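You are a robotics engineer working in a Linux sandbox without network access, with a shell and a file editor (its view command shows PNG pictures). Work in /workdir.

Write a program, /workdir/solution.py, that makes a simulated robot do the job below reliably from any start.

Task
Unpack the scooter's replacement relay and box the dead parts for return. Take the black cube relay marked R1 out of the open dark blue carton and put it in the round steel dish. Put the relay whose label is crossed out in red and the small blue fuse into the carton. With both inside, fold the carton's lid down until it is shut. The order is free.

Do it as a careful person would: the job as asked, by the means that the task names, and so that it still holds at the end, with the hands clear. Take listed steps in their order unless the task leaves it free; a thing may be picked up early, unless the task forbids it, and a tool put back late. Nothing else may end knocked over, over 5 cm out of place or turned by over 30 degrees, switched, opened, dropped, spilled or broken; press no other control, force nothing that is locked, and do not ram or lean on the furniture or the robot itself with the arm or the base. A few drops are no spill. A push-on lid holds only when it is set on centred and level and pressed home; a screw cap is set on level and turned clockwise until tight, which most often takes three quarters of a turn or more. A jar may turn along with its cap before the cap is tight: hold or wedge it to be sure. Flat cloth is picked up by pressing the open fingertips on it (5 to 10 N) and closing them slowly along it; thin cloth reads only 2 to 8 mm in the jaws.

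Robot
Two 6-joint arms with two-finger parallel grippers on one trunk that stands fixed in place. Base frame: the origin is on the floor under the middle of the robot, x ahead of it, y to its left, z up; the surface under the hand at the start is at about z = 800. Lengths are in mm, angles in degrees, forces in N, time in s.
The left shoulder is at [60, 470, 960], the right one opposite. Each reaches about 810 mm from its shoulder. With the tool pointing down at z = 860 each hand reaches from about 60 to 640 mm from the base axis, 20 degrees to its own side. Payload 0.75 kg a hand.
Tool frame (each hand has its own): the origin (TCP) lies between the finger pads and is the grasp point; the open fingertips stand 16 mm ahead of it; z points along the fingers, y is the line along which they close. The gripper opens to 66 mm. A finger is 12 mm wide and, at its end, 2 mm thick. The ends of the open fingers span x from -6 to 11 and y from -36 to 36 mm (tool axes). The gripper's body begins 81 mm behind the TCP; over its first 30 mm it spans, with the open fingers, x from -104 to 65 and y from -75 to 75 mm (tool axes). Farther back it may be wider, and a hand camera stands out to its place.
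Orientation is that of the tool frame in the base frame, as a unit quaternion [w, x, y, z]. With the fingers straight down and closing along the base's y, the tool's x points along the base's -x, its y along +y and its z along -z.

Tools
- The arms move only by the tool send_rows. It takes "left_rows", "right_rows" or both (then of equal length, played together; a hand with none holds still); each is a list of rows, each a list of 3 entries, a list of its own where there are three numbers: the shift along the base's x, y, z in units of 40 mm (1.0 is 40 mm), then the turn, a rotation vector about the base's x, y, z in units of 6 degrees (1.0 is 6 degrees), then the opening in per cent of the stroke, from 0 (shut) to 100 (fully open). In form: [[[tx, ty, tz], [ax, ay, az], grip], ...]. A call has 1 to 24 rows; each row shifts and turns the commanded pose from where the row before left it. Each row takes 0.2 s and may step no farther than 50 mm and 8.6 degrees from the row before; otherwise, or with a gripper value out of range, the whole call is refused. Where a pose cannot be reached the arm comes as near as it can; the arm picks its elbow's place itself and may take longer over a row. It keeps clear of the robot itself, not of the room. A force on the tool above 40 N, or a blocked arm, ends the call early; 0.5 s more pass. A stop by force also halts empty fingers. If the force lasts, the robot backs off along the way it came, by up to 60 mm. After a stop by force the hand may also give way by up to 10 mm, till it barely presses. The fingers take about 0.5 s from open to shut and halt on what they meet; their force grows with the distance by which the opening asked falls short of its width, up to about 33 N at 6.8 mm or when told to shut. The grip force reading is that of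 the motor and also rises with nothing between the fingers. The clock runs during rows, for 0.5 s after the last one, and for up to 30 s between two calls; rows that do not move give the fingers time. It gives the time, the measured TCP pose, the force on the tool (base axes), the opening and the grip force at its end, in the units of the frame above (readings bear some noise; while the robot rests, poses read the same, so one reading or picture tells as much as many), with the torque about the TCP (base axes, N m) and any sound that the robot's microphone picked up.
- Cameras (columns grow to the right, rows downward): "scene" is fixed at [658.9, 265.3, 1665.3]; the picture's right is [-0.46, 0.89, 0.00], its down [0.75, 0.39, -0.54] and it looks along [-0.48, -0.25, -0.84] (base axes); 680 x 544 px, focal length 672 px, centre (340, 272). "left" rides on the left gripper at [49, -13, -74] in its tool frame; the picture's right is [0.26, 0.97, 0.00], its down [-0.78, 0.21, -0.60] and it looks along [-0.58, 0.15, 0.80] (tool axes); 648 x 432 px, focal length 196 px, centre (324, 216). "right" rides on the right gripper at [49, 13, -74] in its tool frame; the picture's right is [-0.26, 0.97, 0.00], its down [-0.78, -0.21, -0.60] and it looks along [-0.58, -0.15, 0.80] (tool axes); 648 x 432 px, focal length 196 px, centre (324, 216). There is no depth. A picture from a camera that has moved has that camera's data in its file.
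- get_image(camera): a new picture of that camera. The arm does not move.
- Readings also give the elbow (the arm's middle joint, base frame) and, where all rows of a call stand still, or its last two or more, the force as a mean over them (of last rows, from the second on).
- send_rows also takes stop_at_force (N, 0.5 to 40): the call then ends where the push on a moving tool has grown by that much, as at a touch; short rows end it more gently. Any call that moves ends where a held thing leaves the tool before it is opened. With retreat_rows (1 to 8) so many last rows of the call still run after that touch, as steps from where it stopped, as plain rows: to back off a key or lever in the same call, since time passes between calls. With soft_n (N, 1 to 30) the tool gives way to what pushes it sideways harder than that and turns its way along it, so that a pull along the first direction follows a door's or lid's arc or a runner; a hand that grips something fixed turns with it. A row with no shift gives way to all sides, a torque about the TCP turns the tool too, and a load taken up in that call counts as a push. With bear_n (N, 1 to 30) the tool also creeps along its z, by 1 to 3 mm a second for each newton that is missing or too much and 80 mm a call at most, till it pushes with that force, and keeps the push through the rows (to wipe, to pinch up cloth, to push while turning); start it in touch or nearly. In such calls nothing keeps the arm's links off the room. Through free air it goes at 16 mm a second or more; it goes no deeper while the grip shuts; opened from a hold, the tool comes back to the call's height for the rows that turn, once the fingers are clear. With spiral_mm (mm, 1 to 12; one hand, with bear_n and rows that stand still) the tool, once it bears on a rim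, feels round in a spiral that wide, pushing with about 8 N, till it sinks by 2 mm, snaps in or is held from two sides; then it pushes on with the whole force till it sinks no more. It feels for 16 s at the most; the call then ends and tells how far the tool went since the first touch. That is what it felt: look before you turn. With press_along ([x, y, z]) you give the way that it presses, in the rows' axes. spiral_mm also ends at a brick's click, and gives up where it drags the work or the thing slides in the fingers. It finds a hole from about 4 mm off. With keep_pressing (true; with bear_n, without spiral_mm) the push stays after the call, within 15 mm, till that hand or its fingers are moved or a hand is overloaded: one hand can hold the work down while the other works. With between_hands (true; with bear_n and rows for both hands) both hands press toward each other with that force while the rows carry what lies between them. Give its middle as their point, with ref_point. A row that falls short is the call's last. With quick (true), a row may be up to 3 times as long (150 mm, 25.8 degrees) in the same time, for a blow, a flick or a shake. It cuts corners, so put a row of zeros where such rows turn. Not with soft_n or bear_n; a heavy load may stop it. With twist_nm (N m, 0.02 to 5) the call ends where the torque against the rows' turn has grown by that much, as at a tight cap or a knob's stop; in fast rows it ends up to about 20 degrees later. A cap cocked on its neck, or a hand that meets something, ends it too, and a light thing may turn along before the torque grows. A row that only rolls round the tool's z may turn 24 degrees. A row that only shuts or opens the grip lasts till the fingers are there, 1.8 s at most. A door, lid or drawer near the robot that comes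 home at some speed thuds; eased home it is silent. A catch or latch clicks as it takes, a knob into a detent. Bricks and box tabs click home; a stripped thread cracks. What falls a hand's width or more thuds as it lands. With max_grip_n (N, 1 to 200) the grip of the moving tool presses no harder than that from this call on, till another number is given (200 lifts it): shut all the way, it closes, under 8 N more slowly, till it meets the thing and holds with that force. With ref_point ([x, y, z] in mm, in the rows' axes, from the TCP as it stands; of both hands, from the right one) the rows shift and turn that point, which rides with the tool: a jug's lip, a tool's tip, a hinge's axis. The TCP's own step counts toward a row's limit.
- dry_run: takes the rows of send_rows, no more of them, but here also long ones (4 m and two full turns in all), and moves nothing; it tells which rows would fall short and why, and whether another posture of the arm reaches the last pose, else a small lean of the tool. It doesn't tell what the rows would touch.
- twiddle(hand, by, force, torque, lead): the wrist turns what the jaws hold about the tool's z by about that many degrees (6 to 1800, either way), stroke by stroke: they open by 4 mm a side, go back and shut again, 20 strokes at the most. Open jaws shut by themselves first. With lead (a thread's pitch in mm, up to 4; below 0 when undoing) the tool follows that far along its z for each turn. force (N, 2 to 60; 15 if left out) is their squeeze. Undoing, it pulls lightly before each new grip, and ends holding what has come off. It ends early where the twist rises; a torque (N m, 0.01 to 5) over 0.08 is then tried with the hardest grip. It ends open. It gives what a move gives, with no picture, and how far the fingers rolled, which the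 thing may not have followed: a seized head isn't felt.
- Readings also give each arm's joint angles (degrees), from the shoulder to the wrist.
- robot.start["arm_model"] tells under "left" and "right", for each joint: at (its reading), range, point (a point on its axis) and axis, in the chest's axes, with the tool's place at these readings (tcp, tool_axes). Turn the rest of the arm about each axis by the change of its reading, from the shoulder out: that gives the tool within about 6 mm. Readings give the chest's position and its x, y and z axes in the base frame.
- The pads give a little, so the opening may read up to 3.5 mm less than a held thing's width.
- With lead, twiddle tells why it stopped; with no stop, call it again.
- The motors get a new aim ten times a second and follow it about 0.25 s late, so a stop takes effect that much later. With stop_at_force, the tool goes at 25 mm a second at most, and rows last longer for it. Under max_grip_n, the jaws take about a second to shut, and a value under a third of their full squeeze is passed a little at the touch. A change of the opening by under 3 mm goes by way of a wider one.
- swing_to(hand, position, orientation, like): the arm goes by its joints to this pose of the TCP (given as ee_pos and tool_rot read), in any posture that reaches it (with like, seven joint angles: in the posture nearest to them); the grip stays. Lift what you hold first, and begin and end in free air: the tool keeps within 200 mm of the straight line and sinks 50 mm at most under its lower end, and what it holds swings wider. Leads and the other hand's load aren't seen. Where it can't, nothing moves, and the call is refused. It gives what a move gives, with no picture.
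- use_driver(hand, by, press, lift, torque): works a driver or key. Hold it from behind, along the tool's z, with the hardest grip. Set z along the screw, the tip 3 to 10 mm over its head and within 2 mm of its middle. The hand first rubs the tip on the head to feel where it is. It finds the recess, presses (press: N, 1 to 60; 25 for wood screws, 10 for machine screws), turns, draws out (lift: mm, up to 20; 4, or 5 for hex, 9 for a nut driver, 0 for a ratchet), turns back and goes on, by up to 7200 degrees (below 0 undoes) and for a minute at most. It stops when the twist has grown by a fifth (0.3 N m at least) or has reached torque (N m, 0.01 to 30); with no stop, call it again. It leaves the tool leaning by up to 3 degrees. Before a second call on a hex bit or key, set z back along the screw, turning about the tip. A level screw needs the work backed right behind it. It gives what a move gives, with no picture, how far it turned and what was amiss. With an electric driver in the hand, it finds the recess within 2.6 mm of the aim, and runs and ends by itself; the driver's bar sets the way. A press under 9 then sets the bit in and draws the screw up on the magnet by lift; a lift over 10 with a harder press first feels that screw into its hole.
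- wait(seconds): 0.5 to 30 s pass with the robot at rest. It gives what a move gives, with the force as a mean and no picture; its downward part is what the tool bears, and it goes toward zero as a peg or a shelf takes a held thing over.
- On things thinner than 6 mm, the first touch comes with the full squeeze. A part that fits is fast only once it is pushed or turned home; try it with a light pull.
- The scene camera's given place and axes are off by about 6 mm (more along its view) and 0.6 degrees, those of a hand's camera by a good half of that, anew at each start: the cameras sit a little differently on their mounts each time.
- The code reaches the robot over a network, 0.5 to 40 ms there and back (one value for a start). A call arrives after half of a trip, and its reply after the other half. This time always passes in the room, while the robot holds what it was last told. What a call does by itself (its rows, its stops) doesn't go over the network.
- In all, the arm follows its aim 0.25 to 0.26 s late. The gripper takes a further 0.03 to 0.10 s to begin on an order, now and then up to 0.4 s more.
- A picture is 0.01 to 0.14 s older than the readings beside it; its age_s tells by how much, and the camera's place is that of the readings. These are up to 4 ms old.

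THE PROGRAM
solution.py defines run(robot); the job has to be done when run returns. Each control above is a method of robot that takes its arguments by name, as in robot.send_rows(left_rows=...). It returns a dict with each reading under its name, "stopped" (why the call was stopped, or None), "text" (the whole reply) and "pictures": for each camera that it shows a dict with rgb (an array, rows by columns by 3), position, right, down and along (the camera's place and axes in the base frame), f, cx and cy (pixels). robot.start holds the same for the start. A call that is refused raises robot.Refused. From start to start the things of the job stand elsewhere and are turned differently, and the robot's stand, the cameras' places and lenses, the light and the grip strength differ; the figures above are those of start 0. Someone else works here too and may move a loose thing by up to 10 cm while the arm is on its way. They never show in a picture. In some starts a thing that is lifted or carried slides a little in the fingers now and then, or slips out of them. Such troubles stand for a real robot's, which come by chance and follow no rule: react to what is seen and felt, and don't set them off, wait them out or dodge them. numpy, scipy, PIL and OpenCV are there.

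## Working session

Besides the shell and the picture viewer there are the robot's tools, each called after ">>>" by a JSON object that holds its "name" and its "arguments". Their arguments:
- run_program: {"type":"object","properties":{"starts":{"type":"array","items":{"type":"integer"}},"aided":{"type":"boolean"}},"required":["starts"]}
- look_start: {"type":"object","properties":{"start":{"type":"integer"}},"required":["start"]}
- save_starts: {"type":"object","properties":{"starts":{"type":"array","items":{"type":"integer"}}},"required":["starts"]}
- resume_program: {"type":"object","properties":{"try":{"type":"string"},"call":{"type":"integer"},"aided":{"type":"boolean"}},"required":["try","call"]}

Start 0 reads:
t: 0.0
left_ee_pos: [257.9, 133.9, 1129.2]
left_tool_rot: [-0.003, 0.001, 1.0, 0.005]
left_force: [-0.5, 0.7, 1.1]
left_ft_torque: [0.06, 0.03, -0.02]
left_gripper_width: 66.0
left_grip_force: 0.1
left_joint angles: [59.5, 8.5, 0.0, 65.8, 0.0, 106.3, 59.4]
left_elbow: [112.0, 381.0, 1247.9]
right_ee_pos: [283.0, -66.4, 1127.9]
right_tool_rot: [-0.003, -0.001, 1.0, -0.006]
right_force: [1.4, 2.3, 1.8]
right_ft_torque: [-0.08, 0.05, -0.02]
right_gripper_width: 66.0
right_grip_force: 0.0
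right_joint angles: [61.1, 28.2, 0.0, 35.8, 0.0, 116.8, 61.0]
right_elbow: [154.1, -299.9, 1196.1]
chest position: [0.0, -0.0, 960.0]
chest axes: [[1.0, 0.0, 0.0], [0.0, 1.0, 0.0], [0.0, 0.0, 1.0]]
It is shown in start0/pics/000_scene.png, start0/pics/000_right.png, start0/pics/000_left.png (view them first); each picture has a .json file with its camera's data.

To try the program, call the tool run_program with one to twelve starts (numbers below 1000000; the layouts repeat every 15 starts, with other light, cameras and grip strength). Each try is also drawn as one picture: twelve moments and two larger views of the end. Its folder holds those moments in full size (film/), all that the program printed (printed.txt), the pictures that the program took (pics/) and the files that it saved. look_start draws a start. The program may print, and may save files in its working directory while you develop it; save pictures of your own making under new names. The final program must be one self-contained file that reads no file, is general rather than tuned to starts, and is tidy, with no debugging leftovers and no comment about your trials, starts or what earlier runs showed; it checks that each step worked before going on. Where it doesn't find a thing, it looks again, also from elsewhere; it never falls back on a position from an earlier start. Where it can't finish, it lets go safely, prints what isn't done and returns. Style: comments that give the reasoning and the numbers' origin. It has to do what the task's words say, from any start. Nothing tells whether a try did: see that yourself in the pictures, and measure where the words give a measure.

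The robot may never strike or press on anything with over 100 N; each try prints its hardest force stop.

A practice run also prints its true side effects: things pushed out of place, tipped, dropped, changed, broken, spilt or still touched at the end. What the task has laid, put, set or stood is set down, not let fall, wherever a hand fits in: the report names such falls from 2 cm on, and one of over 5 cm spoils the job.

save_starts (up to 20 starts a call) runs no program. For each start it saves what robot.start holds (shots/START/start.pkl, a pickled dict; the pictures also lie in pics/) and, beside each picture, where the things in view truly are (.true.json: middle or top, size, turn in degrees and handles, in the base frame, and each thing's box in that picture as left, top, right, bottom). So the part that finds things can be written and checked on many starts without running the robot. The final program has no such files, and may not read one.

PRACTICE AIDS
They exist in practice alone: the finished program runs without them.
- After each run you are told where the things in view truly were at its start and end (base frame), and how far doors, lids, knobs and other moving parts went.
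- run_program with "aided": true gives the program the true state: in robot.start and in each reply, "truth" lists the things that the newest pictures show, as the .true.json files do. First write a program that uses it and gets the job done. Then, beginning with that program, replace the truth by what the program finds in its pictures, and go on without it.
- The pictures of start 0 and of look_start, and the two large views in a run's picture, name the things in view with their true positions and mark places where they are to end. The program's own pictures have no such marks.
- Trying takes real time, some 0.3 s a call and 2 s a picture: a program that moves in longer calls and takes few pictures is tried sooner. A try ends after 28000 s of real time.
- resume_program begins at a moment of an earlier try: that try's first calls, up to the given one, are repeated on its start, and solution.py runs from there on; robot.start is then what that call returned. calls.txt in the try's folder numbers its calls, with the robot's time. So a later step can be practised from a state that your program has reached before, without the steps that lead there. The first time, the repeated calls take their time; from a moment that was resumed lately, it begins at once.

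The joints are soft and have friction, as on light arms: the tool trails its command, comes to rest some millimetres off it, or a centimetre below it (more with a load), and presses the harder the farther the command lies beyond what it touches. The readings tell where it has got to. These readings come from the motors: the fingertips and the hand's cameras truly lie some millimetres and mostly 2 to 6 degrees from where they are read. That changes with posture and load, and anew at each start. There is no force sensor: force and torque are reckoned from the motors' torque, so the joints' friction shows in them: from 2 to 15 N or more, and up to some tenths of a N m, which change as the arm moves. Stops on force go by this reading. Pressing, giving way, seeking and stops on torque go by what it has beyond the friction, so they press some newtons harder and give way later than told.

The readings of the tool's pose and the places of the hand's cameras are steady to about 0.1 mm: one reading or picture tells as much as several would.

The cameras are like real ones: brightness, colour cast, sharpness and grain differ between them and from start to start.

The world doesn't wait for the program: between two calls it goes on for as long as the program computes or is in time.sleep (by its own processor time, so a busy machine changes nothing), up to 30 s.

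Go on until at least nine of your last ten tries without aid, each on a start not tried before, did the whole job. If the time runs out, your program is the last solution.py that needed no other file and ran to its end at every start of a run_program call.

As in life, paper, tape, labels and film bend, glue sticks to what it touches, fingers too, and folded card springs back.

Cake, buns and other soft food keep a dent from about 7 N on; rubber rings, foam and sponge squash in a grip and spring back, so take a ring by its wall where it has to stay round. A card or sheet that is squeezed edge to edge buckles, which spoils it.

```bash
cd /workdir; ls -laR . | head -50; cat start0/pics/*.json; nproc; python3 -V; pip list 2>/dev/null | head -50
```

```text
.:
total 16
drwxr-xr-x  4 agent agent 4096 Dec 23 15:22 .
drwxr-xr-x 22 root  root  4096 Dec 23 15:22 ..
drwxr-xr-x  2 agent agent 4096 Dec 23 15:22 pics
drwxr-xr-x  3 agent agent 4096 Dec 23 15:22 start0

./pics:
total 8
drwxr-xr-x 2 agent agent 4096 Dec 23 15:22 .
drwxr-xr-x 4 agent agent 4096 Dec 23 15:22 ..

./start0:
total 12
drwxr-xr-x 3 agent agent 4096 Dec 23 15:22 .
drwxr-xr-x 4 agent agent 4096 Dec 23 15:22 ..
drwxr-xr-x 2 agent agent 4096 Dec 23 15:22 pics

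./start0/pics:
total 1380
drwxr-xr-x 2 agent agent   4096 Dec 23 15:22 .
drwxr-xr-x 3 agent agent   4096 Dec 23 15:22 ..
-rw-r--r-- 1 agent agent    193 Jan  1  1970 000_left.json
-rw-r--r-- 1 agent agent 374255 Jan  1  1970 000_left.png
-rw-r--r-- 1 agent agent    197 Jan  1  1970 000_right.json
-rw-r--r-- 1 agent agent 369484 Jan  1  1970 000_right.png
-rw-r--r-- 1 agent agent    195 Jan  1  1970 000_scene.json
-rw-r--r-- 1 agent agent 639560 Jan  1  1970 000_scene.png
{"position": [209.4, 120.0, 1203.3], "right": [-0.255, 0.9669, 0.0119], "down": [0.7789, 0.1981, 0.595], "along": [0.5729, 0.161, -0.8036], "f": 196.2, "cx": 324.0, "cy": 216.0, "age_s": 0.028}{"position": [235.3, -52.7, 1201.8], "right": [0.2551, 0.9669, -0.0122], "down": [0.7793, -0.1981, 0.5945], "along": [0.5724, -0.1611, -0.804], "f": 196.2, "cx": 324.0, "cy": 216.0, "age_s": 0.051}{"position": [658.9, 265.3, 1665.3], "right": [-0.4617, 0.887, 0.0], "down": [0.7484, 0.3895, -0.5368], "along": [-0.4762, -0.2479, -0.8437], "f": 672.0, "cx": 340.0, "cy": 272.0, "age_s": 0.043}2
Python 3.13.15
```

View /workdir/start0/pics/000_scene.png

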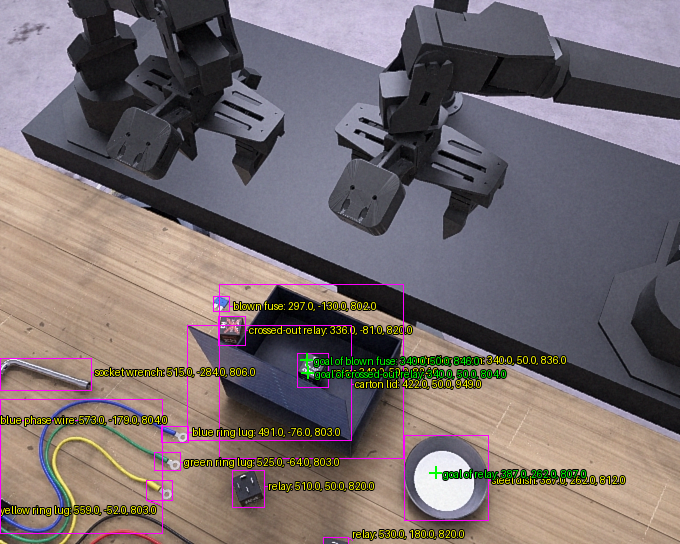

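View /workdir/start0/pics/000_right.png

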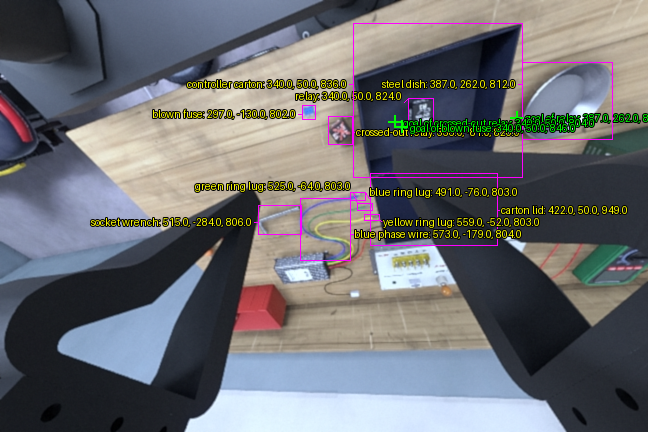

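View /workdir/start0/pics/000_left.png

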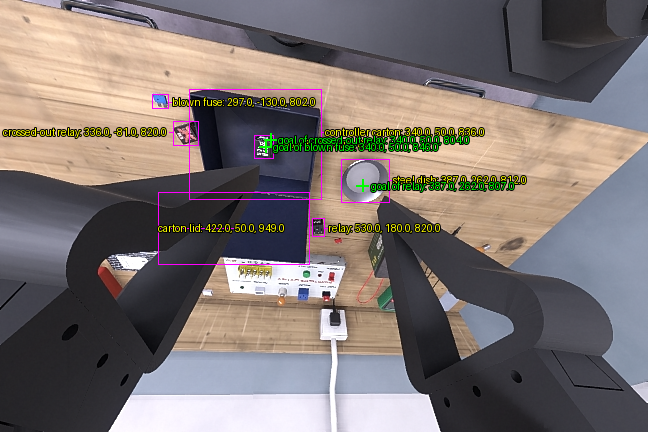

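>>> {"name": "save_starts", "arguments": {"starts": [0,1,2,3,4,5,6,7,8,9,10,11,12,13,14,15,16,17,18,19]}}

```text
shots/0: start.pkl, pics/000_scene.true.json, pics/000_right.true.json, pics/000_left.true.json
shots/1: start.pkl, pics/000_scene.true.json, pics/000_right.true.json, pics/000_left.true.json
shots/2: start.pkl, pics/000_scene.true.json, pics/000_right.true.json, pics/000_left.true.json
shots/3: start.pkl, pics/000_scene.true.json, pics/000_right.true.json, pics/000_left.true.json
shots/4: start.pkl, pics/000_scene.true.json, pics/000_right.true.json, pics/000_left.true.json
shots/5: start.pkl, pics/000_scene.true.json, pics/000_right.true.json, pics/000_left.true.json
shots/6: start.pkl, pics/000_scene.true.json, pics/000_right.true.json, pics/000_left.true.json
shots/7: start.pkl, pics/000_scene.true.json, pics/000_right.true.json, pics/000_left.true.json
shots/8: start.pkl, pics/000_scene.true.json, pics/000_right.true.json, pics/000_left.true.json
shots/9: start.pkl, pics/000_scene.true.json, pics/000_right.true.json, pics/000_left.true.json
shots/10: start.pkl, pics/000_scene.true.json, pics/000_right.true.json, pics/000_left.true.json
shots/11: start.pkl, pics/000_scene.true.json, pics/000_right.true.json, pics/000_left.true.json
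shots/12: start.pkl, pics/000_scene.true.json, pics/000_right.true.json, pics/000_left.true.json
shots/13: start.pkl, pics/000_scene.true.json, pics/000_right.true.json, pics/000_left.true.json
shots/14: start.pkl, pics/000_scene.true.json, pics/000_right.true.json, pics/000_left.true.json
shots/15: start.pkl, pics/000_scene.true.json, pics/000_right.true.json, pics/000_left.true.json
shots/16: start.pkl, pics/000_scene.true.json, pics/000_right.true.json, pics/000_left.true.json
shots/17: start.pkl, pics/000_scene.true.json, pics/000_right.true.json, pics/000_left.true.json
shots/18: start.pkl, pics/000_scene.true.json, pics/000_right.true.json, pics/000_left.true.json
shots/19: start.pkl, pics/000_scene.true.json, pics/000_right.true.json, pics/000_left.true.json
```

>>> {"name": "look_start", "arguments": {"start": 1}}

```text
t: 0.0
left_ee_pos: [277.1, 86.7, 1129.0]
left_tool_rot: [-0.002, 0.0, 1.0, 0.005]
left_force: [-0.2, 0.2, -0.3]
left_ft_torque: [-0.01, 0.04, -0.03]
left_gripper_width: 66.0
left_grip_force: 0.1
left_joint angles: [60.5, 21.1, 0.0, 47.3, -0.1, 112.3, 60.4]
left_elbow: [141.0, 328.0, 1218.1]
right_ee_pos: [267.0, -114.1, 1129.1]
right_tool_rot: [-0.003, -0.001, 1.0, -0.005]
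right_force: [-0.8, -0.4, -0.7]
right_ft_torque: [0.0, -0.02, 0.02]
right_gripper_width: 66.0
right_grip_force: 0.0
right_joint angles: [59.8, 13.6, 0.0, 58.7, 0.0, 108.4, 59.7]
right_elbow: [124.0, -359.1, 1238.0]
chest position: [-0.1, -0.1, 959.9]
chest axes: [[1.0, 0.0, 0.0], [0.0, 1.0, 0.0], [0.0, 0.0, 1.0]]
pictures: runs/002_start1/pics/000_scene.png, runs/002_start1/pics/000_right.png, runs/002_start1/pics/000_left.png
```

```bash
cd /workdir; cat shots/0/pics/000_scene.true.json; echo; cat shots/1/pics/000_left.true.json; echo; python3 -c "
import pickle
d=pickle.load(open('shots/0/start.pkl','rb'))
for k,v in d.items():
    if k=='pictures':
        for c,p in v.items(): print(c,{a:(b if a!='rgb' else b.shape) for a,b in p.items()})
    else: print(k,repr(v))
"
```

```text
{"time_s": 0.0, "things": [{"name": "relay", "centre": [340.0, 50.0, 824.0], "size": [29.0, 31.0, 40.0], "yaw": -90.0, "tilt": 0, "foot_top_z": [804.0, 843.0], "box": [297, 353, 328, 387]}, {"name": "steel dish", "centre": [387.0, 262.0, 812.0], "size": [104.0, 101.0, 23.0], "yaw": -74.0, "tilt": 0, "foot_top_z": [800.0, 823.0], "box": [404, 435, 488, 520]}, {"name": "crossed-out relay", "centre": [336.0, -81.0, 820.0], "size": [29.0, 31.0, 40.0], "yaw": 23.0, "tilt": 0, "foot_top_z": [800.0, 839.0], "box": [218, 316, 245, 345]}, {"name": "controller carton", "top": [340.0, 50.0, 804.0], "size": [184.0, 144.0], "yaw": -90.0}, {"name": "blown fuse", "centre": [297.0, -130.0, 802.0], "size": [19.0, 5.0, 19.0], "yaw": -90.0, "tilt": 87, "foot_top_z": [799.0, 805.0], "box": [213, 296, 229, 311]}, {"name": "controller carton", "centre": [340.0, 50.0, 836.0], "size": [190.0, 150.0, 73.0], "yaw": -90.0, "tilt": 0, "foot_top_z": [800.0, 873.0], "box": [219, 284, 403, 458]}, {"name": "carton lid", "centre":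 [422.0, 50.0, 949.0], "handles": [[428.0, 50.0, 1023.0]], "moves": "turns", "axis": [0.0, 1.0, 0.0], "pivot": [415.0, 50.0, 874.0], "now": 95.0, "shut_open": [0.0, 170.0], "box": [187, 325, 351, 440]}, {"name": "blue ring lug", "centre": [491.0, -76.0, 803.0], "size": [36.0, 12.0, 6.0], "yaw": -85.0, "tilt": 0, "foot_top_z": [800.0, 806.0], "box": [161, 426, 188, 442]}, {"name": "green ring lug", "centre": [525.0, -64.0, 803.0], "size": [36.0, 12.0, 6.0], "yaw": -89.0, "tilt": 0, "foot_top_z": [800.0, 806.0], "box": [154, 452, 180, 470]}, {"name": "relay", "centre": [510.0, 50.0, 820.0], "size": [29.0, 31.0, 40.0], "yaw": -40.0, "tilt": 180, "foot_top_z": [800.0, 839.0], "box": [232, 470, 264, 507]}, {"name": "relay", "centre": [530.0, 180.0, 820.0], "size": [29.0, 31.0, 40.0], "yaw": -76.0, "tilt": 180, "foot_top_z": [800.0, 839.0], "box": [323, 537, 348, 544]}, {"name": "yellow ring lug", "centre": [559.0, -52.0, 803.0], "size": [36.0, 12.0, 6.0], "yaw": -93.0, "tilt": 0, "foot_top_z": [800.0, 806.0], "box": [146, 480, 172, 500]}, {"name": "blue phase wire", "centre": [573.0, -179.0, 804.0], "corners": [[669.0, -153.0, 807.0], [493.0, -95.0, 803.0], [504.0, -203.0, 802.0], [674.0, -201.0, 816.0]], "top_z": 816.0, "box": [0, 399, 162, 533]}, {"name": "socket wrench", "centre": [515.0, -284.0, 806.0], "size": [136.0, 49.0, 14.0], "yaw": -81.0, "tilt": 4, "foot_top_z": [797.0, 815.0], "box": [0, 358, 91, 390]}]}
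{"time_s": 0.0, "things": [{"name": "relay", "centre": [340.0, 0.0, 824.0], "size": [29.0, 31.0, 40.0], "yaw": -90.0, "tilt": 0, "foot_top_z": [804.0, 843.0], "box": [262, 126, 283, 150]}, {"name": "steel dish", "centre": [339.0, 273.0, 812.0], "size": [104.0, 101.0, 23.0], "yaw": 136.0, "tilt": 0, "foot_top_z": [800.0, 823.0], "box": [381, 147, 433, 195]}, {"name": "crossed-out relay", "centre": [296.0, -262.0, 820.0], "size": [29.0, 31.0, 40.0], "yaw": 140.0, "tilt": 0, "foot_top_z": [800.0, 839.0], "box": [81, 43, 128, 78]}, {"name": "controller carton", "top": [340.0, 0.0, 804.0], "size": [184.0, 144.0], "yaw": -90.0}, {"name": "blown fuse", "centre": [297.0, -180.0, 802.0], "size": [19.0, 5.0, 19.0], "yaw": -90.0, "tilt": 87, "foot_top_z": [799.0, 805.0], "box": [164, 71, 179, 87]}, {"name": "controller carton", "centre": [340.0, 0.0, 836.0], "size": [190.0, 150.0, 73.0], "yaw": -90.0, "tilt": 0, "foot_top_z": [800.0, 873.0], "box": [202, 71, 335, 196]}, {"name": "carton lid", "centre": [422.0, 0.0, 949.0], "handles": [[428.0, 0.0, 1023.0]], "moves": "turns", "axis": [0.0, 1.0, 0.0], "pivot": [415.0, 0.0, 874.0], "now": 95.0, "shut_open": [0.0, 170.0], "box": [233, 185, 312, 260]}, {"name": "blue ring lug", "centre": [491.0, -126.0, 803.0], "size": [36.0, 12.0, 6.0], "yaw": -85.0, "tilt": 0, "foot_top_z": [800.0, 806.0]}, {"name": "relay", "centre": [510.0, 0.0, 820.0], "size": [29.0, 31.0, 40.0], "yaw": -40.0, "tilt": 180, "foot_top_z": [800.0, 839.0]}, {"name": "relay", "centre": [530.0, 130.0, 820.0], "size": [29.0, 31.0, 40.0], "yaw": -76.0, "tilt": 180, "foot_top_z": [800.0, 839.0], "box": [311, 218, 323, 237]}, {"name": "green ring lug", "centre": [525.0, -114.0, 803.0], "size": [36.0, 12.0, 6.0], "yaw": -89.0, "tilt": 0, "foot_top_z": [800.0, 806.0]}, {"name":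 "yellow ring lug", "centre": [559.0, -102.0, 803.0], "size": [36.0, 12.0, 6.0], "yaw": -93.0, "tilt": 0, "foot_top_z": [800.0, 806.0]}]}
stopped None
text 't: 0.0\nleft_ee_pos: [257.9, 133.9, 1129.2]\nleft_tool_rot: [-0.003, 0.001, 1.0, 0.005]\nleft_force: [-0.5, 0.7, 1.1]\nleft_ft_torque: [0.06, 0.03, -0.02]\nleft_gripper_width: 66.0\nleft_grip_force: 0.1\nleft_joint angles: [59.5, 8.5, 0.0, 65.8, 0.0, 106.3, 59.4]\nleft_elbow: [112.0, 381.0, 1247.9]\nright_ee_pos: [283.0, -66.4, 1127.9]\nright_tool_rot: [-0.003, -0.001, 1.0, -0.006]\nright_force: [1.4, 2.3, 1.8]\nright_ft_torque: [-0.08, 0.05, -0.02]\nright_gripper_width: 66.0\nright_grip_force: 0.0\nright_joint angles: [61.1, 28.2, 0.0, 35.8, 0.0, 116.8, 61.0]\nright_elbow: [154.1, -299.9, 1196.1]\nchest position: [0.0, -0.0, 960.0]\nchest axes: [[1.0, 0.0, 0.0], [0.0, 1.0, 0.0], [0.0, 0.0, 1.0]]'
t 0.0
left_ee_pos [257.9, 133.9, 1129.2]
left_tool_rot [-0.003, 0.001, 1.0, 0.005]
left_force [-0.5, 0.7, 1.1]
left_ft_torque [0.06, 0.03, -0.02]
left_gripper_width 66.0
left_grip_force 0.1
left_joint angles [59.5, 8.5, 0.0, 65.8, 0.0, 106.3, 59.4]
left_elbow [112.0, 381.0, 1247.9]
right_ee_pos [283.0, -66.4, 1127.9]
right_tool_rot [-0.003, -0.001, 1.0, -0.006]
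right_force [1.4, 2.3, 1.8]
right_ft_torque [-0.08, 0.05, -0.02]
right_gripper_width 66.0
right_grip_force 0.0
right_joint angles [61.1, 28.2, 0.0, 35.8, 0.0, 116.8, 61.0]
right_elbow [154.1, -299.9, 1196.1]
chest position [0.0, -0.0, 960.0]
chest axes [[1.0, 0.0, 0.0], [0.0, 1.0, 0.0], [0.0, 0.0, 1.0]]
scene {'position': array([ 658.9,  265.3, 1665.3]), 'right': array([-0.4617,  0.887 ,  0.    ]), 'down': array([ 0.7484,  0.3895, -0.5368]), 'along': array([-0.4762, -0.2479, -0.8437]), 'f': 672.0, 'cx': 340.0, 'cy': 272.0, 'age_s': 0.043, 'rgb': (544, 680, 3)}
right {'position': array([ 235.3,  -52.7, 1201.8]), 'right': array([ 0.2551,  0.9669, -0.0122]), 'down': array([ 0.7793, -0.1981,  0.5945]), 'along': array([ 0.5724, -0.1611, -0.804 ]), 'f': 196.2, 'cx': 324.0, 'cy': 216.0, 'age_s': 0.051, 'rgb': (432, 648, 3)}
left {'position': array([ 209.4,  120. , 1203.3]), 'right': array([-0.255 ,  0.9669,  0.0119]), 'down': array([0.7789, 0.1981, 0.595 ]), 'along': array([ 0.5729,  0.161 , -0.8036]), 'f': 196.2, 'cx': 324.0, 'cy': 216.0, 'age_s': 0.028, 'rgb': (432, 648, 3)}
arm_model {'left': {'at': [59.53, 8.54, 0.01, 65.78, 0.0, 106.34, 59.43], 'range': [[-175.0, 175.0], [-104.0, 70.0], [0.0, 0.0], [2.0, 178.0], [-175.0, 175.0], [-105.0, 126.0], [-175.0, 175.0]], 'point': [[60.0, 470.0, -48.0], [60.0, 470.0, 0.0], [60.0, 470.0, 0.0], [112.5, 380.9, 287.8], [210.1, 214.9, 341.9], [258.9, 131.9, 368.9], [258.3, 133.0, 264.2]], 'axis': [[0.0, 0.0, -1.0], [0.8619, 0.5072, 0.0], [0.0, 0.0, 0.0], [0.8619, 0.5072, 0.0], [-0.4883, 0.8298, -0.2703], [0.8619, 0.5071, 0.0], [0.0059, -0.0099, 0.9999]], 'slides': [False, False, False, False, False, False, False], 'tcp': [257.8, 133.9, 169.2], 'tool_axes': [[-1.0, 0.0009, 0.0051], [0.0009, 1.0, 0.0099], [-0.0051, 0.0099, -0.9999]]}, 'right':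 {'at': [61.09, 28.19, 0.0, 35.81, 0.0, 116.78, 60.98], 'range': [[-175.0, 175.0], [-104.0, 70.0], [0.0, 0.0], [2.0, 178.0], [-175.0, 175.0], [-105.0, 126.0], [-175.0, 175.0]], 'point': [[60.0, -470.0, -48.1], [60.0, -470.0, 0.0], [60.0, -470.0, 0.0], [153.9, -300.0, 236.3], [240.8, -142.6, 324.0], [284.2, -64.0, 367.8], [283.5, -65.2, 263.1]], 'axis': [[0.0, 0.0, 1.0], [-0.8754, 0.4834, 0.0], [0.0, 0.0, 0.0], [-0.8754, 0.4834, 0.0], [0.4345, 0.7868, 0.4384], [-0.8754, 0.4834, 0.0], [-0.0065, -0.0119, -0.9999]], 'slides': [False, False, False, False, False, False, False], 'tcp': [283.0, -66.3, 168.1], 'tool_axes': [[-1.0, -0.0011, 0.0057], [-0.0011, 0.9999, -0.0118], [-0.0057, -0.0119, -0.9999]]}}
```

```bash
cd /workdir; mkdir -p dev; cat > dev/mont.py <<'E'
import sys,cv2,numpy as np
def mont(files,cols,out,scale=1,labels=None):
    ims=[cv2.imread(f) if isinstance(f,str) else f for f in files]
    ims=[cv2.resize(i,None,fx=scale,fy=scale,interpolation=cv2.INTER_AREA if scale<1 else cv2.INTER_CUBIC) for i in ims]
    h=max(i.shape[0] for i in ims);w=max(i.shape[1] for i in ims)
    rows=(len(ims)+cols-1)//cols
    M=np.zeros((rows*h,cols*w,3),np.uint8)
    for k,i in enumerate(ims):
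        r,c=divmod(k,cols);M[r*h:r*h+i.shape[0],c*w:c*w+i.shape[1]]=i
        cv2.putText(M,str(labels[k] if labels else k),(c*w+4,r*h+16),0,0.55,(0,255,255),2)
    cv2.imwrite(out,M)
if __name__=='__main__':
    mont(sys.argv[4:],int(sys.argv[2]),sys.argv[1],float(sys.argv[3]))
E
python3 dev/mont.py dev/m1.png 3 1 shots/{0,1,2,3,4,5}/pics/000_scene.png; python3 dev/mont.py dev/m2.png 3 1 shots/{6,7,8,9,10,11,12,13,14}/pics/000_scene.png
```

```text
(no output)
```

View /workdir/dev/m1.png

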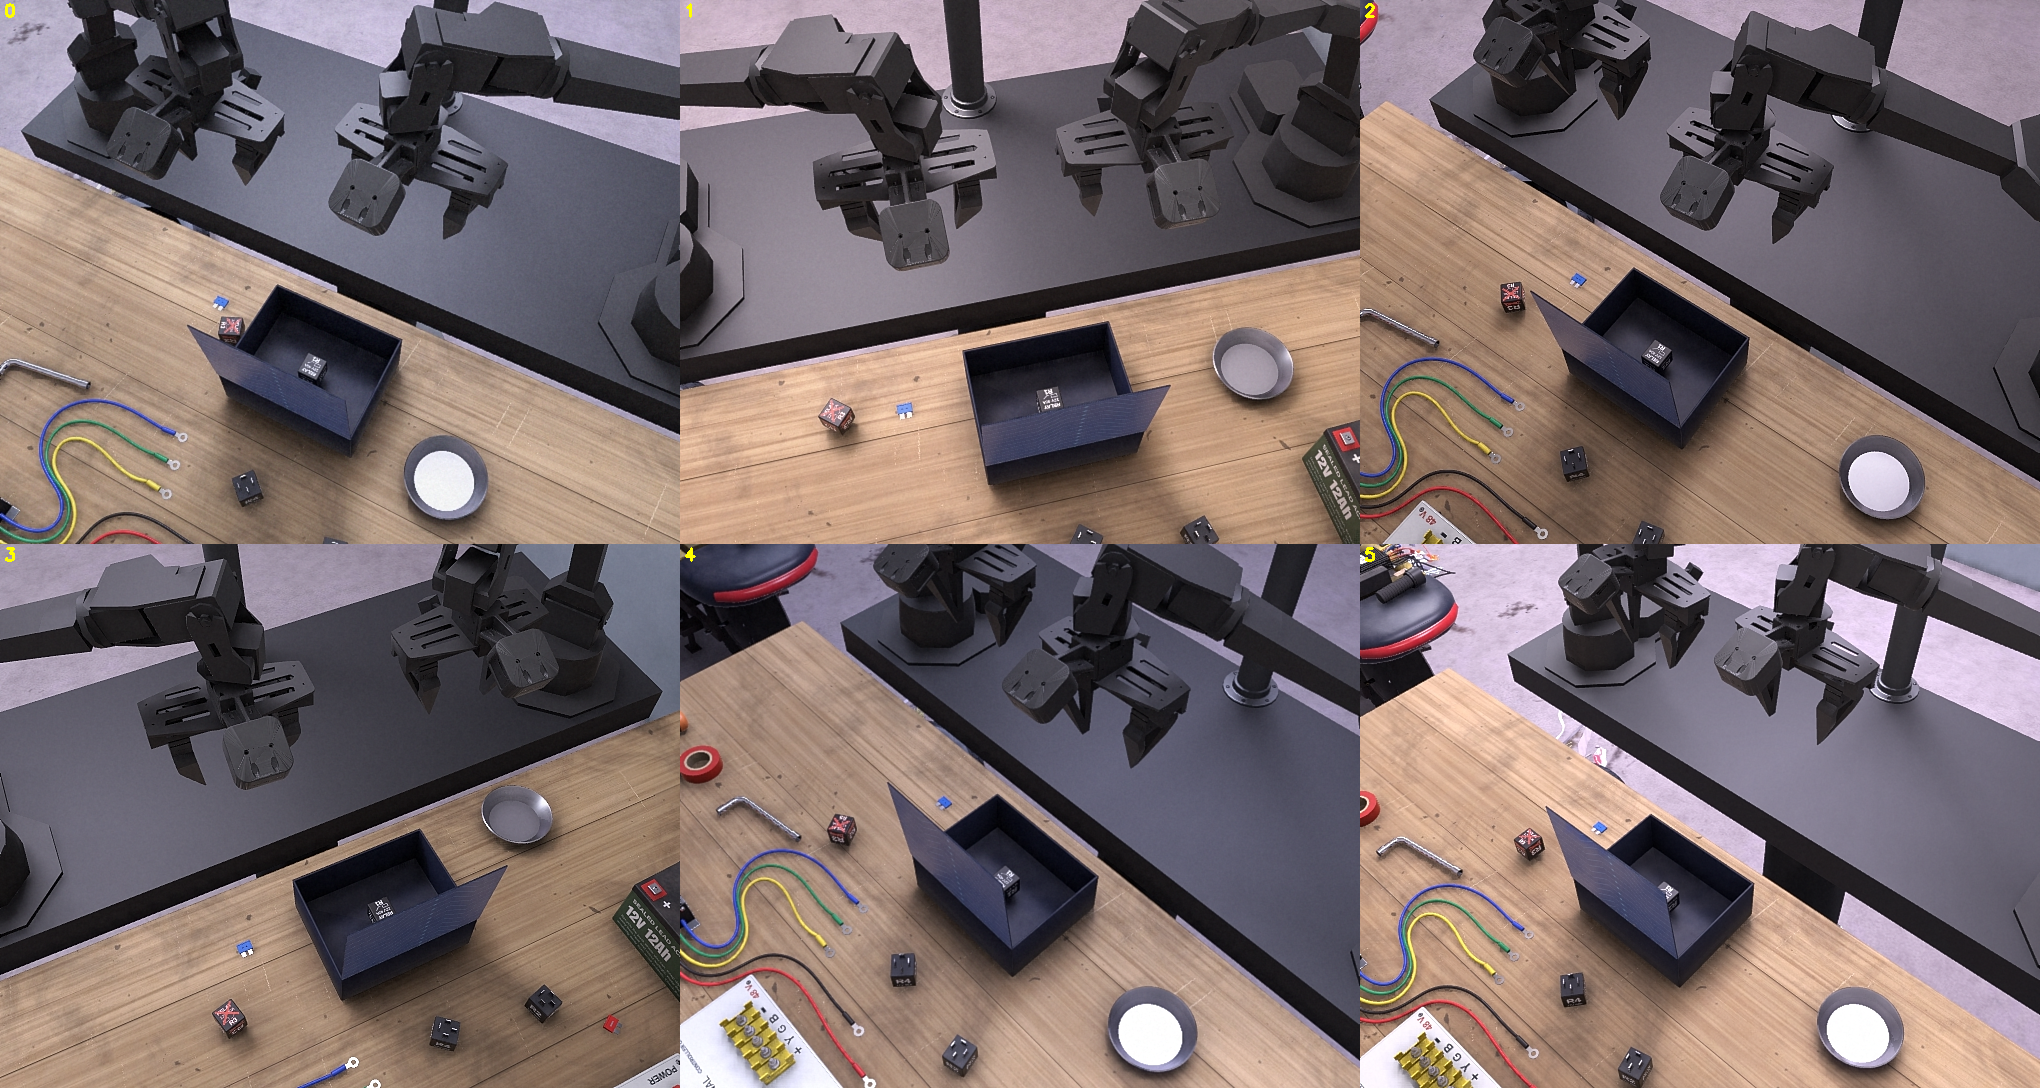

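View /workdir/dev/m2.png

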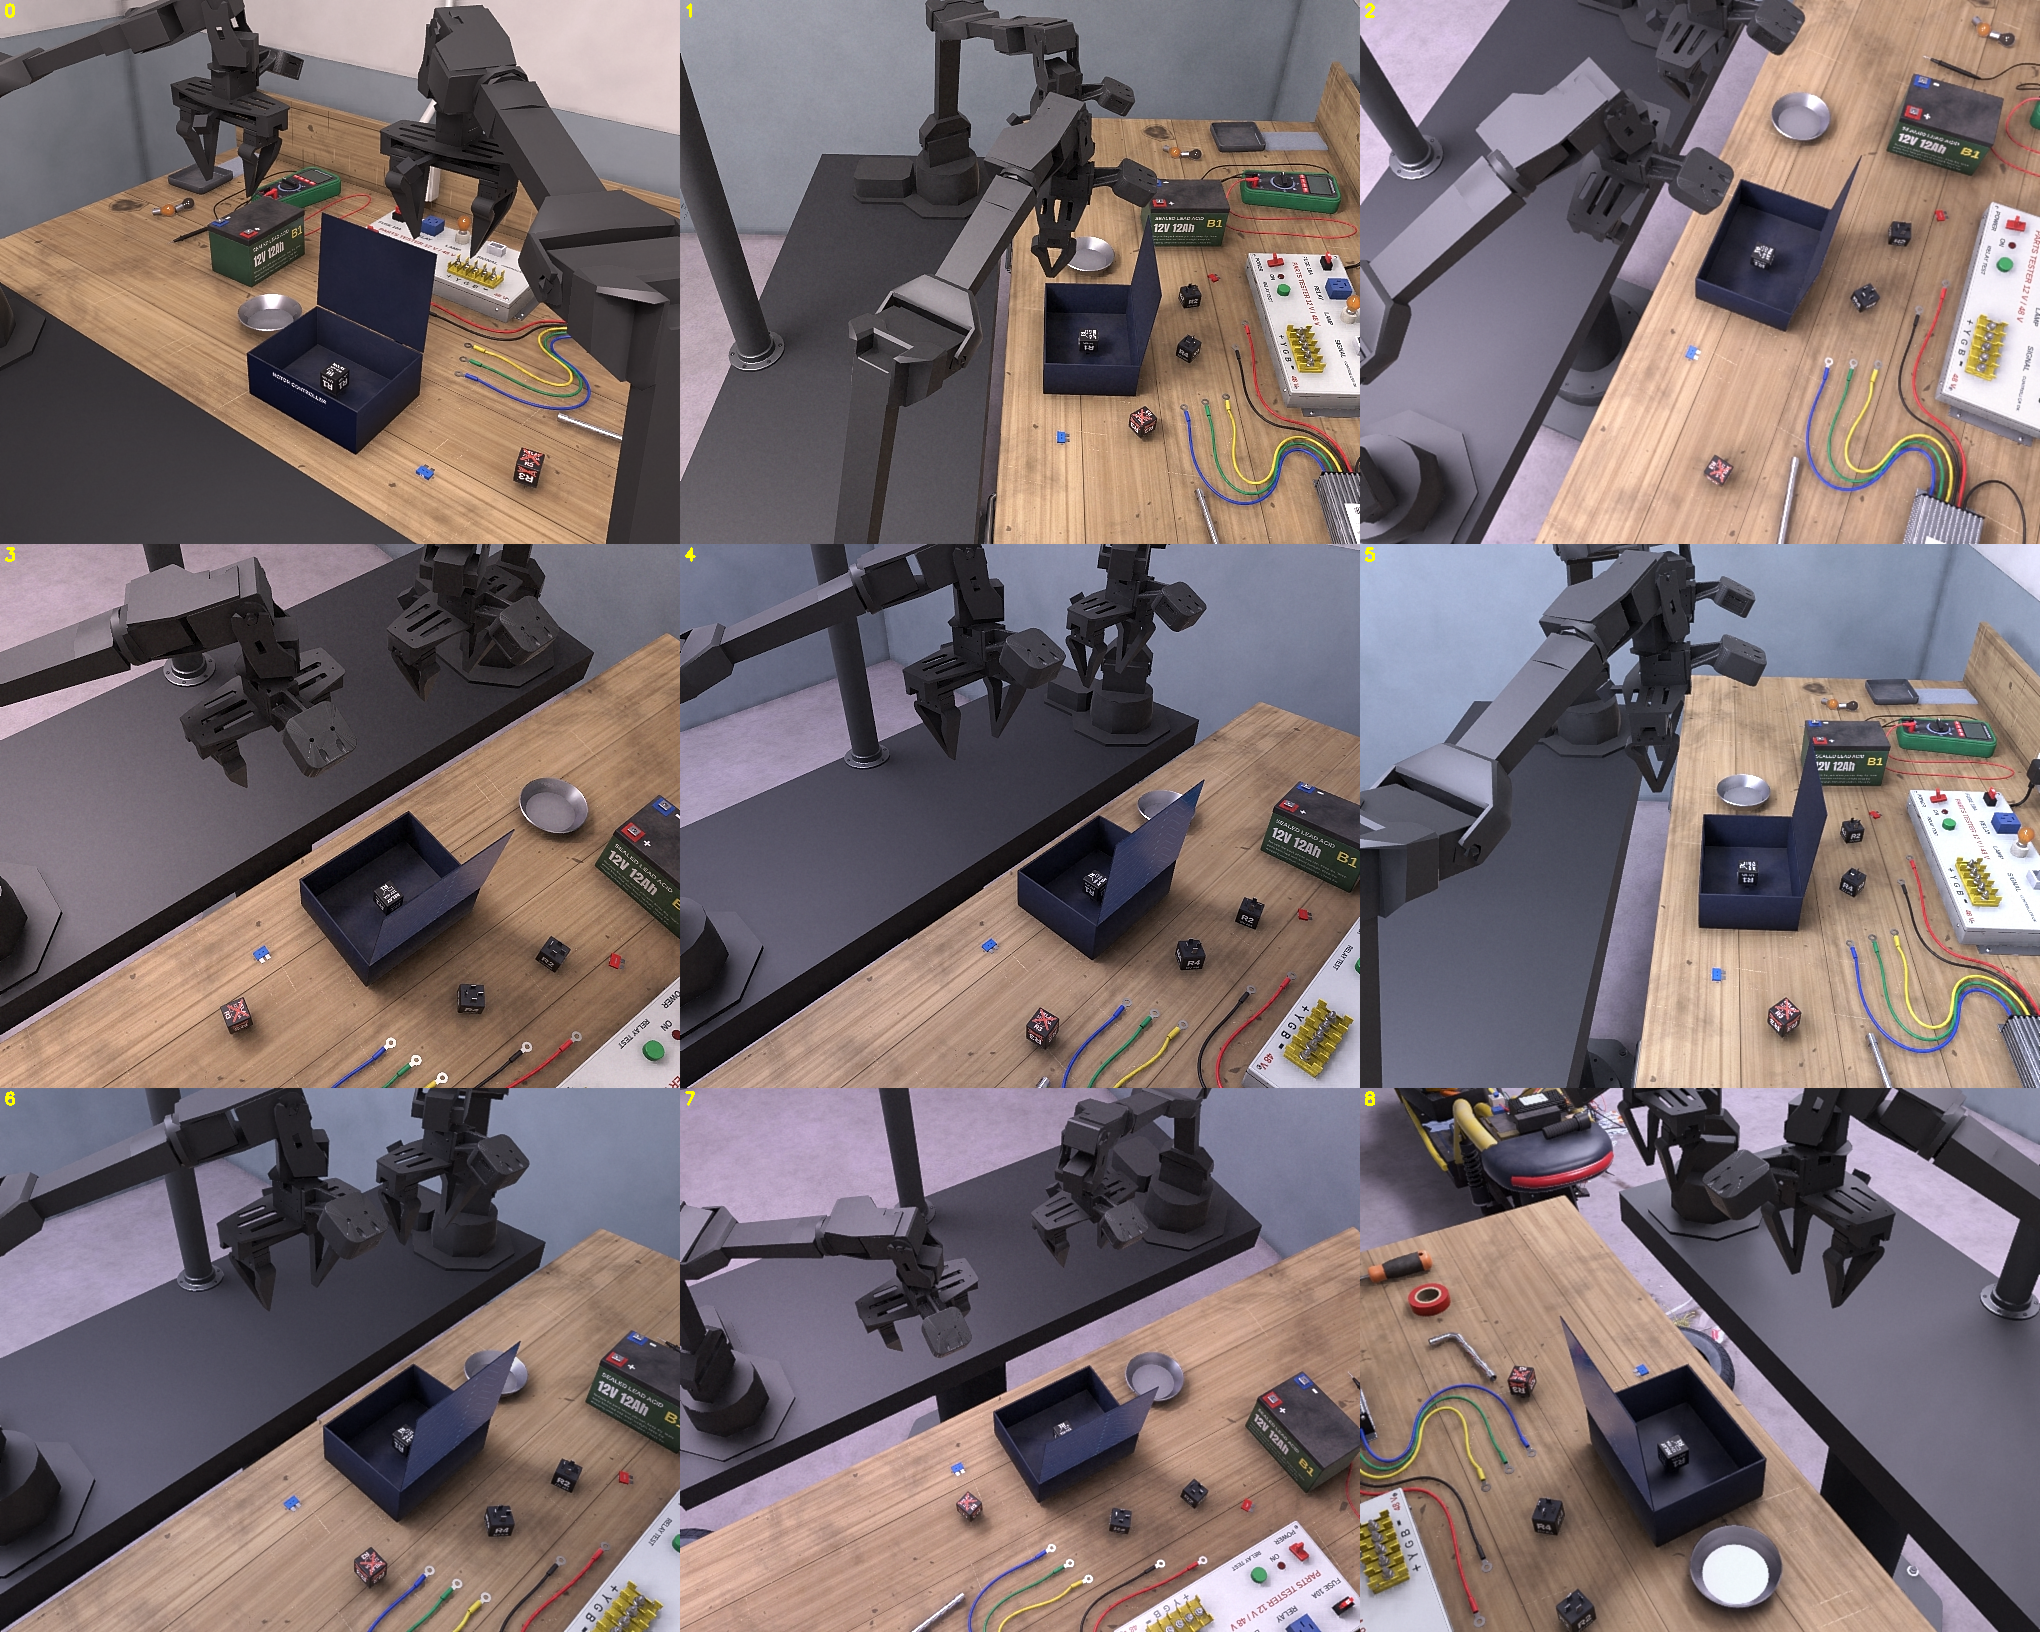

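```bash
cd /workdir; cat > dev/tr.py <<'E'
import json,pickle,numpy as np
def truth(s):
    out={}
    for c in ('scene','left','right'):
        for t in json.load(open(f'shots/{s}/pics/000_{c}.true.json'))['things']:
            k=t['name']
            if 'top' in t: k+=' floor'
            if k=='relay' and t['tilt']>90: k='relay@%d'%t['centre'][0]
            out[k]=t
    return out
if __name__=='__main__':
  for s in range(20):
    T=truth(s); d=pickle.load(open(f'shots/{s}/start.pkl','rb'))
    print(s,' | '.join(f"{k[:7]} {T[k]['centre']} {T[k].get('yaw')} {T[k].get('tilt',T[k].get('now'))}" for k in ('relay','crossed-out relay','blown fuse','steel dish','controller carton','carton lid') if k in T).replace('.0',''))
    print('     ',[ (k,v.get('centre')) for k,v in T.items() if k not in ('relay','crossed-out relay','blown fuse','steel dish','controller carton','carton lid','controller carton floor') and 'lug' not in k and 'wire' not in k], d['pictures']['scene']['position'],d['pictures']['scene']['f'],d['pictures']['left']['f'],d['chest position'])
E
python3 dev/tr.py
```

```text
0 relay [340, 50, 824] -90 0 | crossed [336, -81, 820] 23 0 | blown f [297, -130, 802] -90 87 | steel d [387, 262, 812] -74 0 | control [340, 50, 836] -90 0 | carton  [422, 50, 949] None 95
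      [('relay@510', [510.0, 50.0, 820.0]), ('relay@530', [530.0, 180.0, 820.0]), ('socket wrench', [515.0, -284.0, 806.0])] [ 658.9  265.3 1665.3] 672.0 196.2 [0.0, -0.0, 960.0]
1 relay [340, 0, 824] -90 0 | crossed [296, -262, 820] 140 0 | blown f [297, -180, 802] -90 87 | steel d [339, 273, 812] 136 0 | control [340, 0, 836] -90 0 | carton  [422, 0, 949] None 95
      [('relay@510', [510.0, 0.0, 820.0]), ('relay@530', [530.0, 130.0, 820.0])] [ 701.3 -116.2 1697. ] 747.3 196.2 [-0.1, -0.1, 959.9]
2 relay [340, 0, 824] -90 0 | crossed [379, -224, 820] -45 0 | blown f [297, -180, 802] -90 87 | steel d [307, 317, 812] -2 0 | control [340, 0, 836] -90 0 | carton  [422, 0, 949] None 95
      [('relay@510', [510.0, 0.0, 820.0]), ('relay@530', [530.0, 130.0, 820.0])] [ 672.7  305.8 1717.6] 747.3 196.2 [0.0, -0.1, 960.2]
3 relay [340, 0, 824] -90 0 | crossed [385, -231, 820] 105 0 | blown f [297, -180, 802] -90 87 | steel d [275, 257, 812] -133 0 | control [340, 0, 836] -90 0 | carton  [422, 0, 949] None 95
      [('relay@530', [530.0, 130.0, 820.0]), ('relay@510', [510.0, 0.0, 820.0])] [ 696.2 -233.  1674.3] 701.1 196.2 [-0.1, 0.0, 959.9]
4 relay [340, 0, 824] -90 0 | crossed [441, -225, 820] -58 0 | blown f [297, -180, 802] -90 87 | steel d [347, 261, 812] -44 0 | control [340, 0, 836] -90 0 | carton  [422, 0, 949] None 95
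      [('relay@510', [510.0, 0.0, 820.0]), ('relay@530', [530.0, 130.0, 820.0])] [ 708.5  412.9 1657.1] 747.3 196.2 [0.1, 0.1, 960.0]
5 relay [390, 0, 824] -90 0 | crossed [446, -219, 820] 90 0 | blown f [347, -180, 802] -90 87 | steel d [367, 301, 812] 82 0 | control [390, 0, 836] -90 0 | carton  [472, 0, 949] None 95
      [('relay@560', [560.0, 0.0, 820.0]), ('relay@580', [580.0, 130.0, 820.0])] [ 773.   407.5 1629.7] 712.9 196.2 [-0.1, -0.1, 960.0]
6 relay [340, 0, 824] -90 0 | crossed [361, -284, 820] -76 0 | blown f [297, -180, 802] -90 87 | steel d [411, 191, 812] 99 0 | control [340, 0, 836] -90 0 | carton  [422, 0, 949] None 95
      [('relay@530', [530.0, 130.0, 820.0]), ('socket wrench', [515.0, -334.0, 806.0]), ('lead battery', [540.0, 340.0, 851.0])] [-273.5 -477.2 1469.4] 709.0 196.2 [0.0, 0.1, 960.0]
7 relay [340, 50, 824] -90 0 | crossed [417, -114, 820] 125 0 | blown f [297, -130, 802] -90 87 | steel d [347, 288, 812] 73 0 | control [340, 50, 836] -90 0 | carton  [422, 50, 949] None 95
      [('relay@510', [510.0, 50.0, 820.0]), ('relay@530', [530.0, 180.0, 820.0])] [ 255.3 -827.  1746.2] 747.3 196.2 [-0.1, 0.0, 960.0]
8 relay [390, 50, 824] -90 0 | crossed [446, -279, 820] -101 0 | blown f [347, -130, 802] -90 87 | steel d [357, 339, 812] 21 0 | control [390, 50, 836] -90 0 | carton  [472, 50, 949] None 95
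      [('relay@560', [560.0, 50.0, 820.0]), ('relay@580', [580.0, 180.0, 820.0])] [ 475.4 -419.2 1764.2] 664.7 196.2 [-0.1, -0.3, 960.0]
9 relay [340, 0, 824] -90 0 | crossed [355, -253, 820] -12 0 | blown f [297, -180, 802] -90 87 | steel d [362, 307, 812] -2 0 | control [340, 0, 836] -90 0 | carton  [422, 0, 949] None 95
      [('relay@530', [530.0, 130.0, 820.0]), ('relay@510', [510.0, 0.0, 820.0]), ('lead battery', [540.0, 340.0, 851.0])] [ 655.3 -328.7 1661.7] 681.7 196.2 [0.0, 0.1, 960.2]
10 relay [340, 50, 824] -90 0 | crossed [448, -182, 820] 10 0 | blown f [297, -130, 802] -90 87 | steel d [298, 302, 812] 126 0 | control [340, 50, 836] -90 0 | carton  [422, 50, 949] None 95
      [('relay@510', [510.0, 50.0, 820.0]), ('relay@530', [530.0, 180.0, 820.0]), ('socket wrench', [515.0, -284.0, 806.0])] [ 717.5 -483.9 1467.6] 590.4 196.2 [0.1, 0.0, 960.1]
11 relay [390, 50, 824] -90 0 | crossed [430, -209, 820] -51 0 | blown f [347, -130, 802] -90 87 | steel d [388, 290, 812] -88 0 | control [390, 50, 836] -90 0 | carton  [472, 50, 949] None 95
      [('relay@560', [560.0, 50.0, 820.0])] [ 338.6 -645.7 1486.8] 595.4 196.2 [0.2, 0.0, 960.0]
12 relay [340, 0, 824] -90 0 | crossed [445, -176, 820] -93 0 | blown f [297, -180, 802] -90 87 | steel d [336, 223, 812] 6 0 | control [340, 0, 836] -90 0 | carton  [422, 0, 949] None 95
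      [('relay@510', [510.0, 0.0, 820.0]), ('relay@530', [530.0, 130.0, 820.0])] [ 693.1 -447.2 1519. ] 602.0 196.2 [-0.1, 0.1, 959.8]
13 relay [390, 0, 824] -90 0 | crossed [425, -198, 820] 110 0 | blown f [347, -180, 802] -90 87 | steel d [364, 204, 812] 17 0 | control [390, 0, 836] -90 0 | carton  [472, 0, 949] None 95
      [('relay@560', [560.0, 0.0, 820.0]), ('relay@580', [580.0, 130.0, 820.0]), ('socket wrench', [565.0, -334.0, 806.0])] [ 891.2 -359.1 1929.8] 747.3 196.2 [0.1, 0.1, 959.9]
14 relay [390, 0, 824] -90 0 | crossed [509, -223, 820] -39 0 | blown f [347, -180, 802] -90 87 | steel d [403, 170, 812] 13 0 | control [390, 0, 836] -90 0 | carton  [472, 0, 949] None 95
      [('relay@560', [560.0, 0.0, 820.0]), ('relay@580', [580.0, 130.0, 820.0]), ('socket wrench', [565.0, -334.0, 806.0])] [ 667.1  532.1 1552.1] 736.2 196.2 [0.1, 0.0, 960.0]
15 relay [340, 50, 824] -90 0 | crossed [336, -81, 820] 23 0 | blown f [297, -130, 802] -90 87 | steel d [387, 262, 812] -74 0 | control [340, 50, 836] -90 0 | carton  [422, 50, 949] None 95
      [('relay@530', [530.0, 180.0, 820.0]), ('relay@510', [510.0, 50.0, 820.0]), ('lead battery', [540.0, 390.0, 851.0]), ('car fuse', [587.0, 248.0, 802.0]), ('socket wrench', [515.0, -284.0, 806.0])] [ 636.7 -330.6 1559.1] 747.3 196.2 [0.2, -0.0, 960.0]
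16 relay [340, 0, 824] -90 0 | crossed [296, -262, 820] 140 0 | blown f [297, -180, 802] -90 87 | steel d [339, 273, 812] 136 0 | control [340, 0, 836] -90 0 | carton  [422, 0, 949] None 95
      [('relay@530', [530.0, 130.0, 820.0]), ('relay@510', [510.0, 0.0, 820.0])] [ 592.6 -381.8 1652.7] 699.3 196.2 [0.1, -0.0, 960.2]
17 relay [340, 0, 824] -90 0 | crossed [379, -224, 820] -45 0 | blown f [297, -180, 802] -90 87 | steel d [307, 317, 812] -2 0 | control [340, 0, 836] -90 0 | carton  [422, 0, 949] None 95
      [('relay@510', [510.0, 0.0, 820.0]), ('relay@530', [530.0, 130.0, 820.0]), ('socket wrench', [515.0, -334.0, 806.0])] [ 594.1 -552.3 1494.7] 617.0 196.2 [0.0, 0.0, 960.1]
18 relay [340, 0, 824] -90 0 | crossed [385, -231, 820] 105 0 | blown f [297, -180, 802] -90 87 | steel d [275, 257, 812] -133 0 | control [340, 0, 836] -90 0 | carton  [422, 0, 949] None 95
      [('relay@510', [510.0, 0.0, 820.0]), ('relay@530', [530.0, 130.0, 820.0])] [ 854.3 -764.4 1643.9] 747.3 196.2 [-0.2, -0.1, 959.9]
19 relay [340, 0, 824] -90 0 | crossed [441, -225, 820] -58 0 | blown f [297, -180, 802] -90 87 | steel d [347, 261, 812] -44 0 | control [340, 0, 836] -90 0 | carton  [422, 0, 949] None 95
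      [('relay@530', [530.0, 130.0, 820.0]), ('relay@510', [510.0, 0.0, 820.0]), ('socket wrench', [515.0, -334.0, 806.0]), ('lead battery', [540.0, 340.0, 851.0])] [ 742.9  -10.9 1732.7] 747.3 196.2 [-0.1, 0.2, 960.0]
```

```bash
cd /workdir; python3 dev/mont.py dev/m1.png 3 1 shots/{1,3,5,8,13,14}/pics/000_{left,right}.png; python3 - <<'E'
import cv2,sys,json
sys.path.insert(0,'dev')
from mont import mont
ims=[]
for s in (0,1,3,6,9,11):
    im=cv2.imread(f'shots/{s}/pics/000_scene.png')
    T=json.load(open(f'shots/{s}/pics/000_scene.true.json'))['things']
    for n in ('relay','crossed-out relay','blown fuse'):
        t=[t for t in T if t['name']==n][0]
        b=t['box'];cx,cy=(b[0]+b[2])//2,(b[1]+b[3])//2
        ims.append(cv2.getRectSubPix(im,(56,56),(cx,cy)))
mont(ims,6,'dev/m2.png',5)
E
```

```text
(no output)
```

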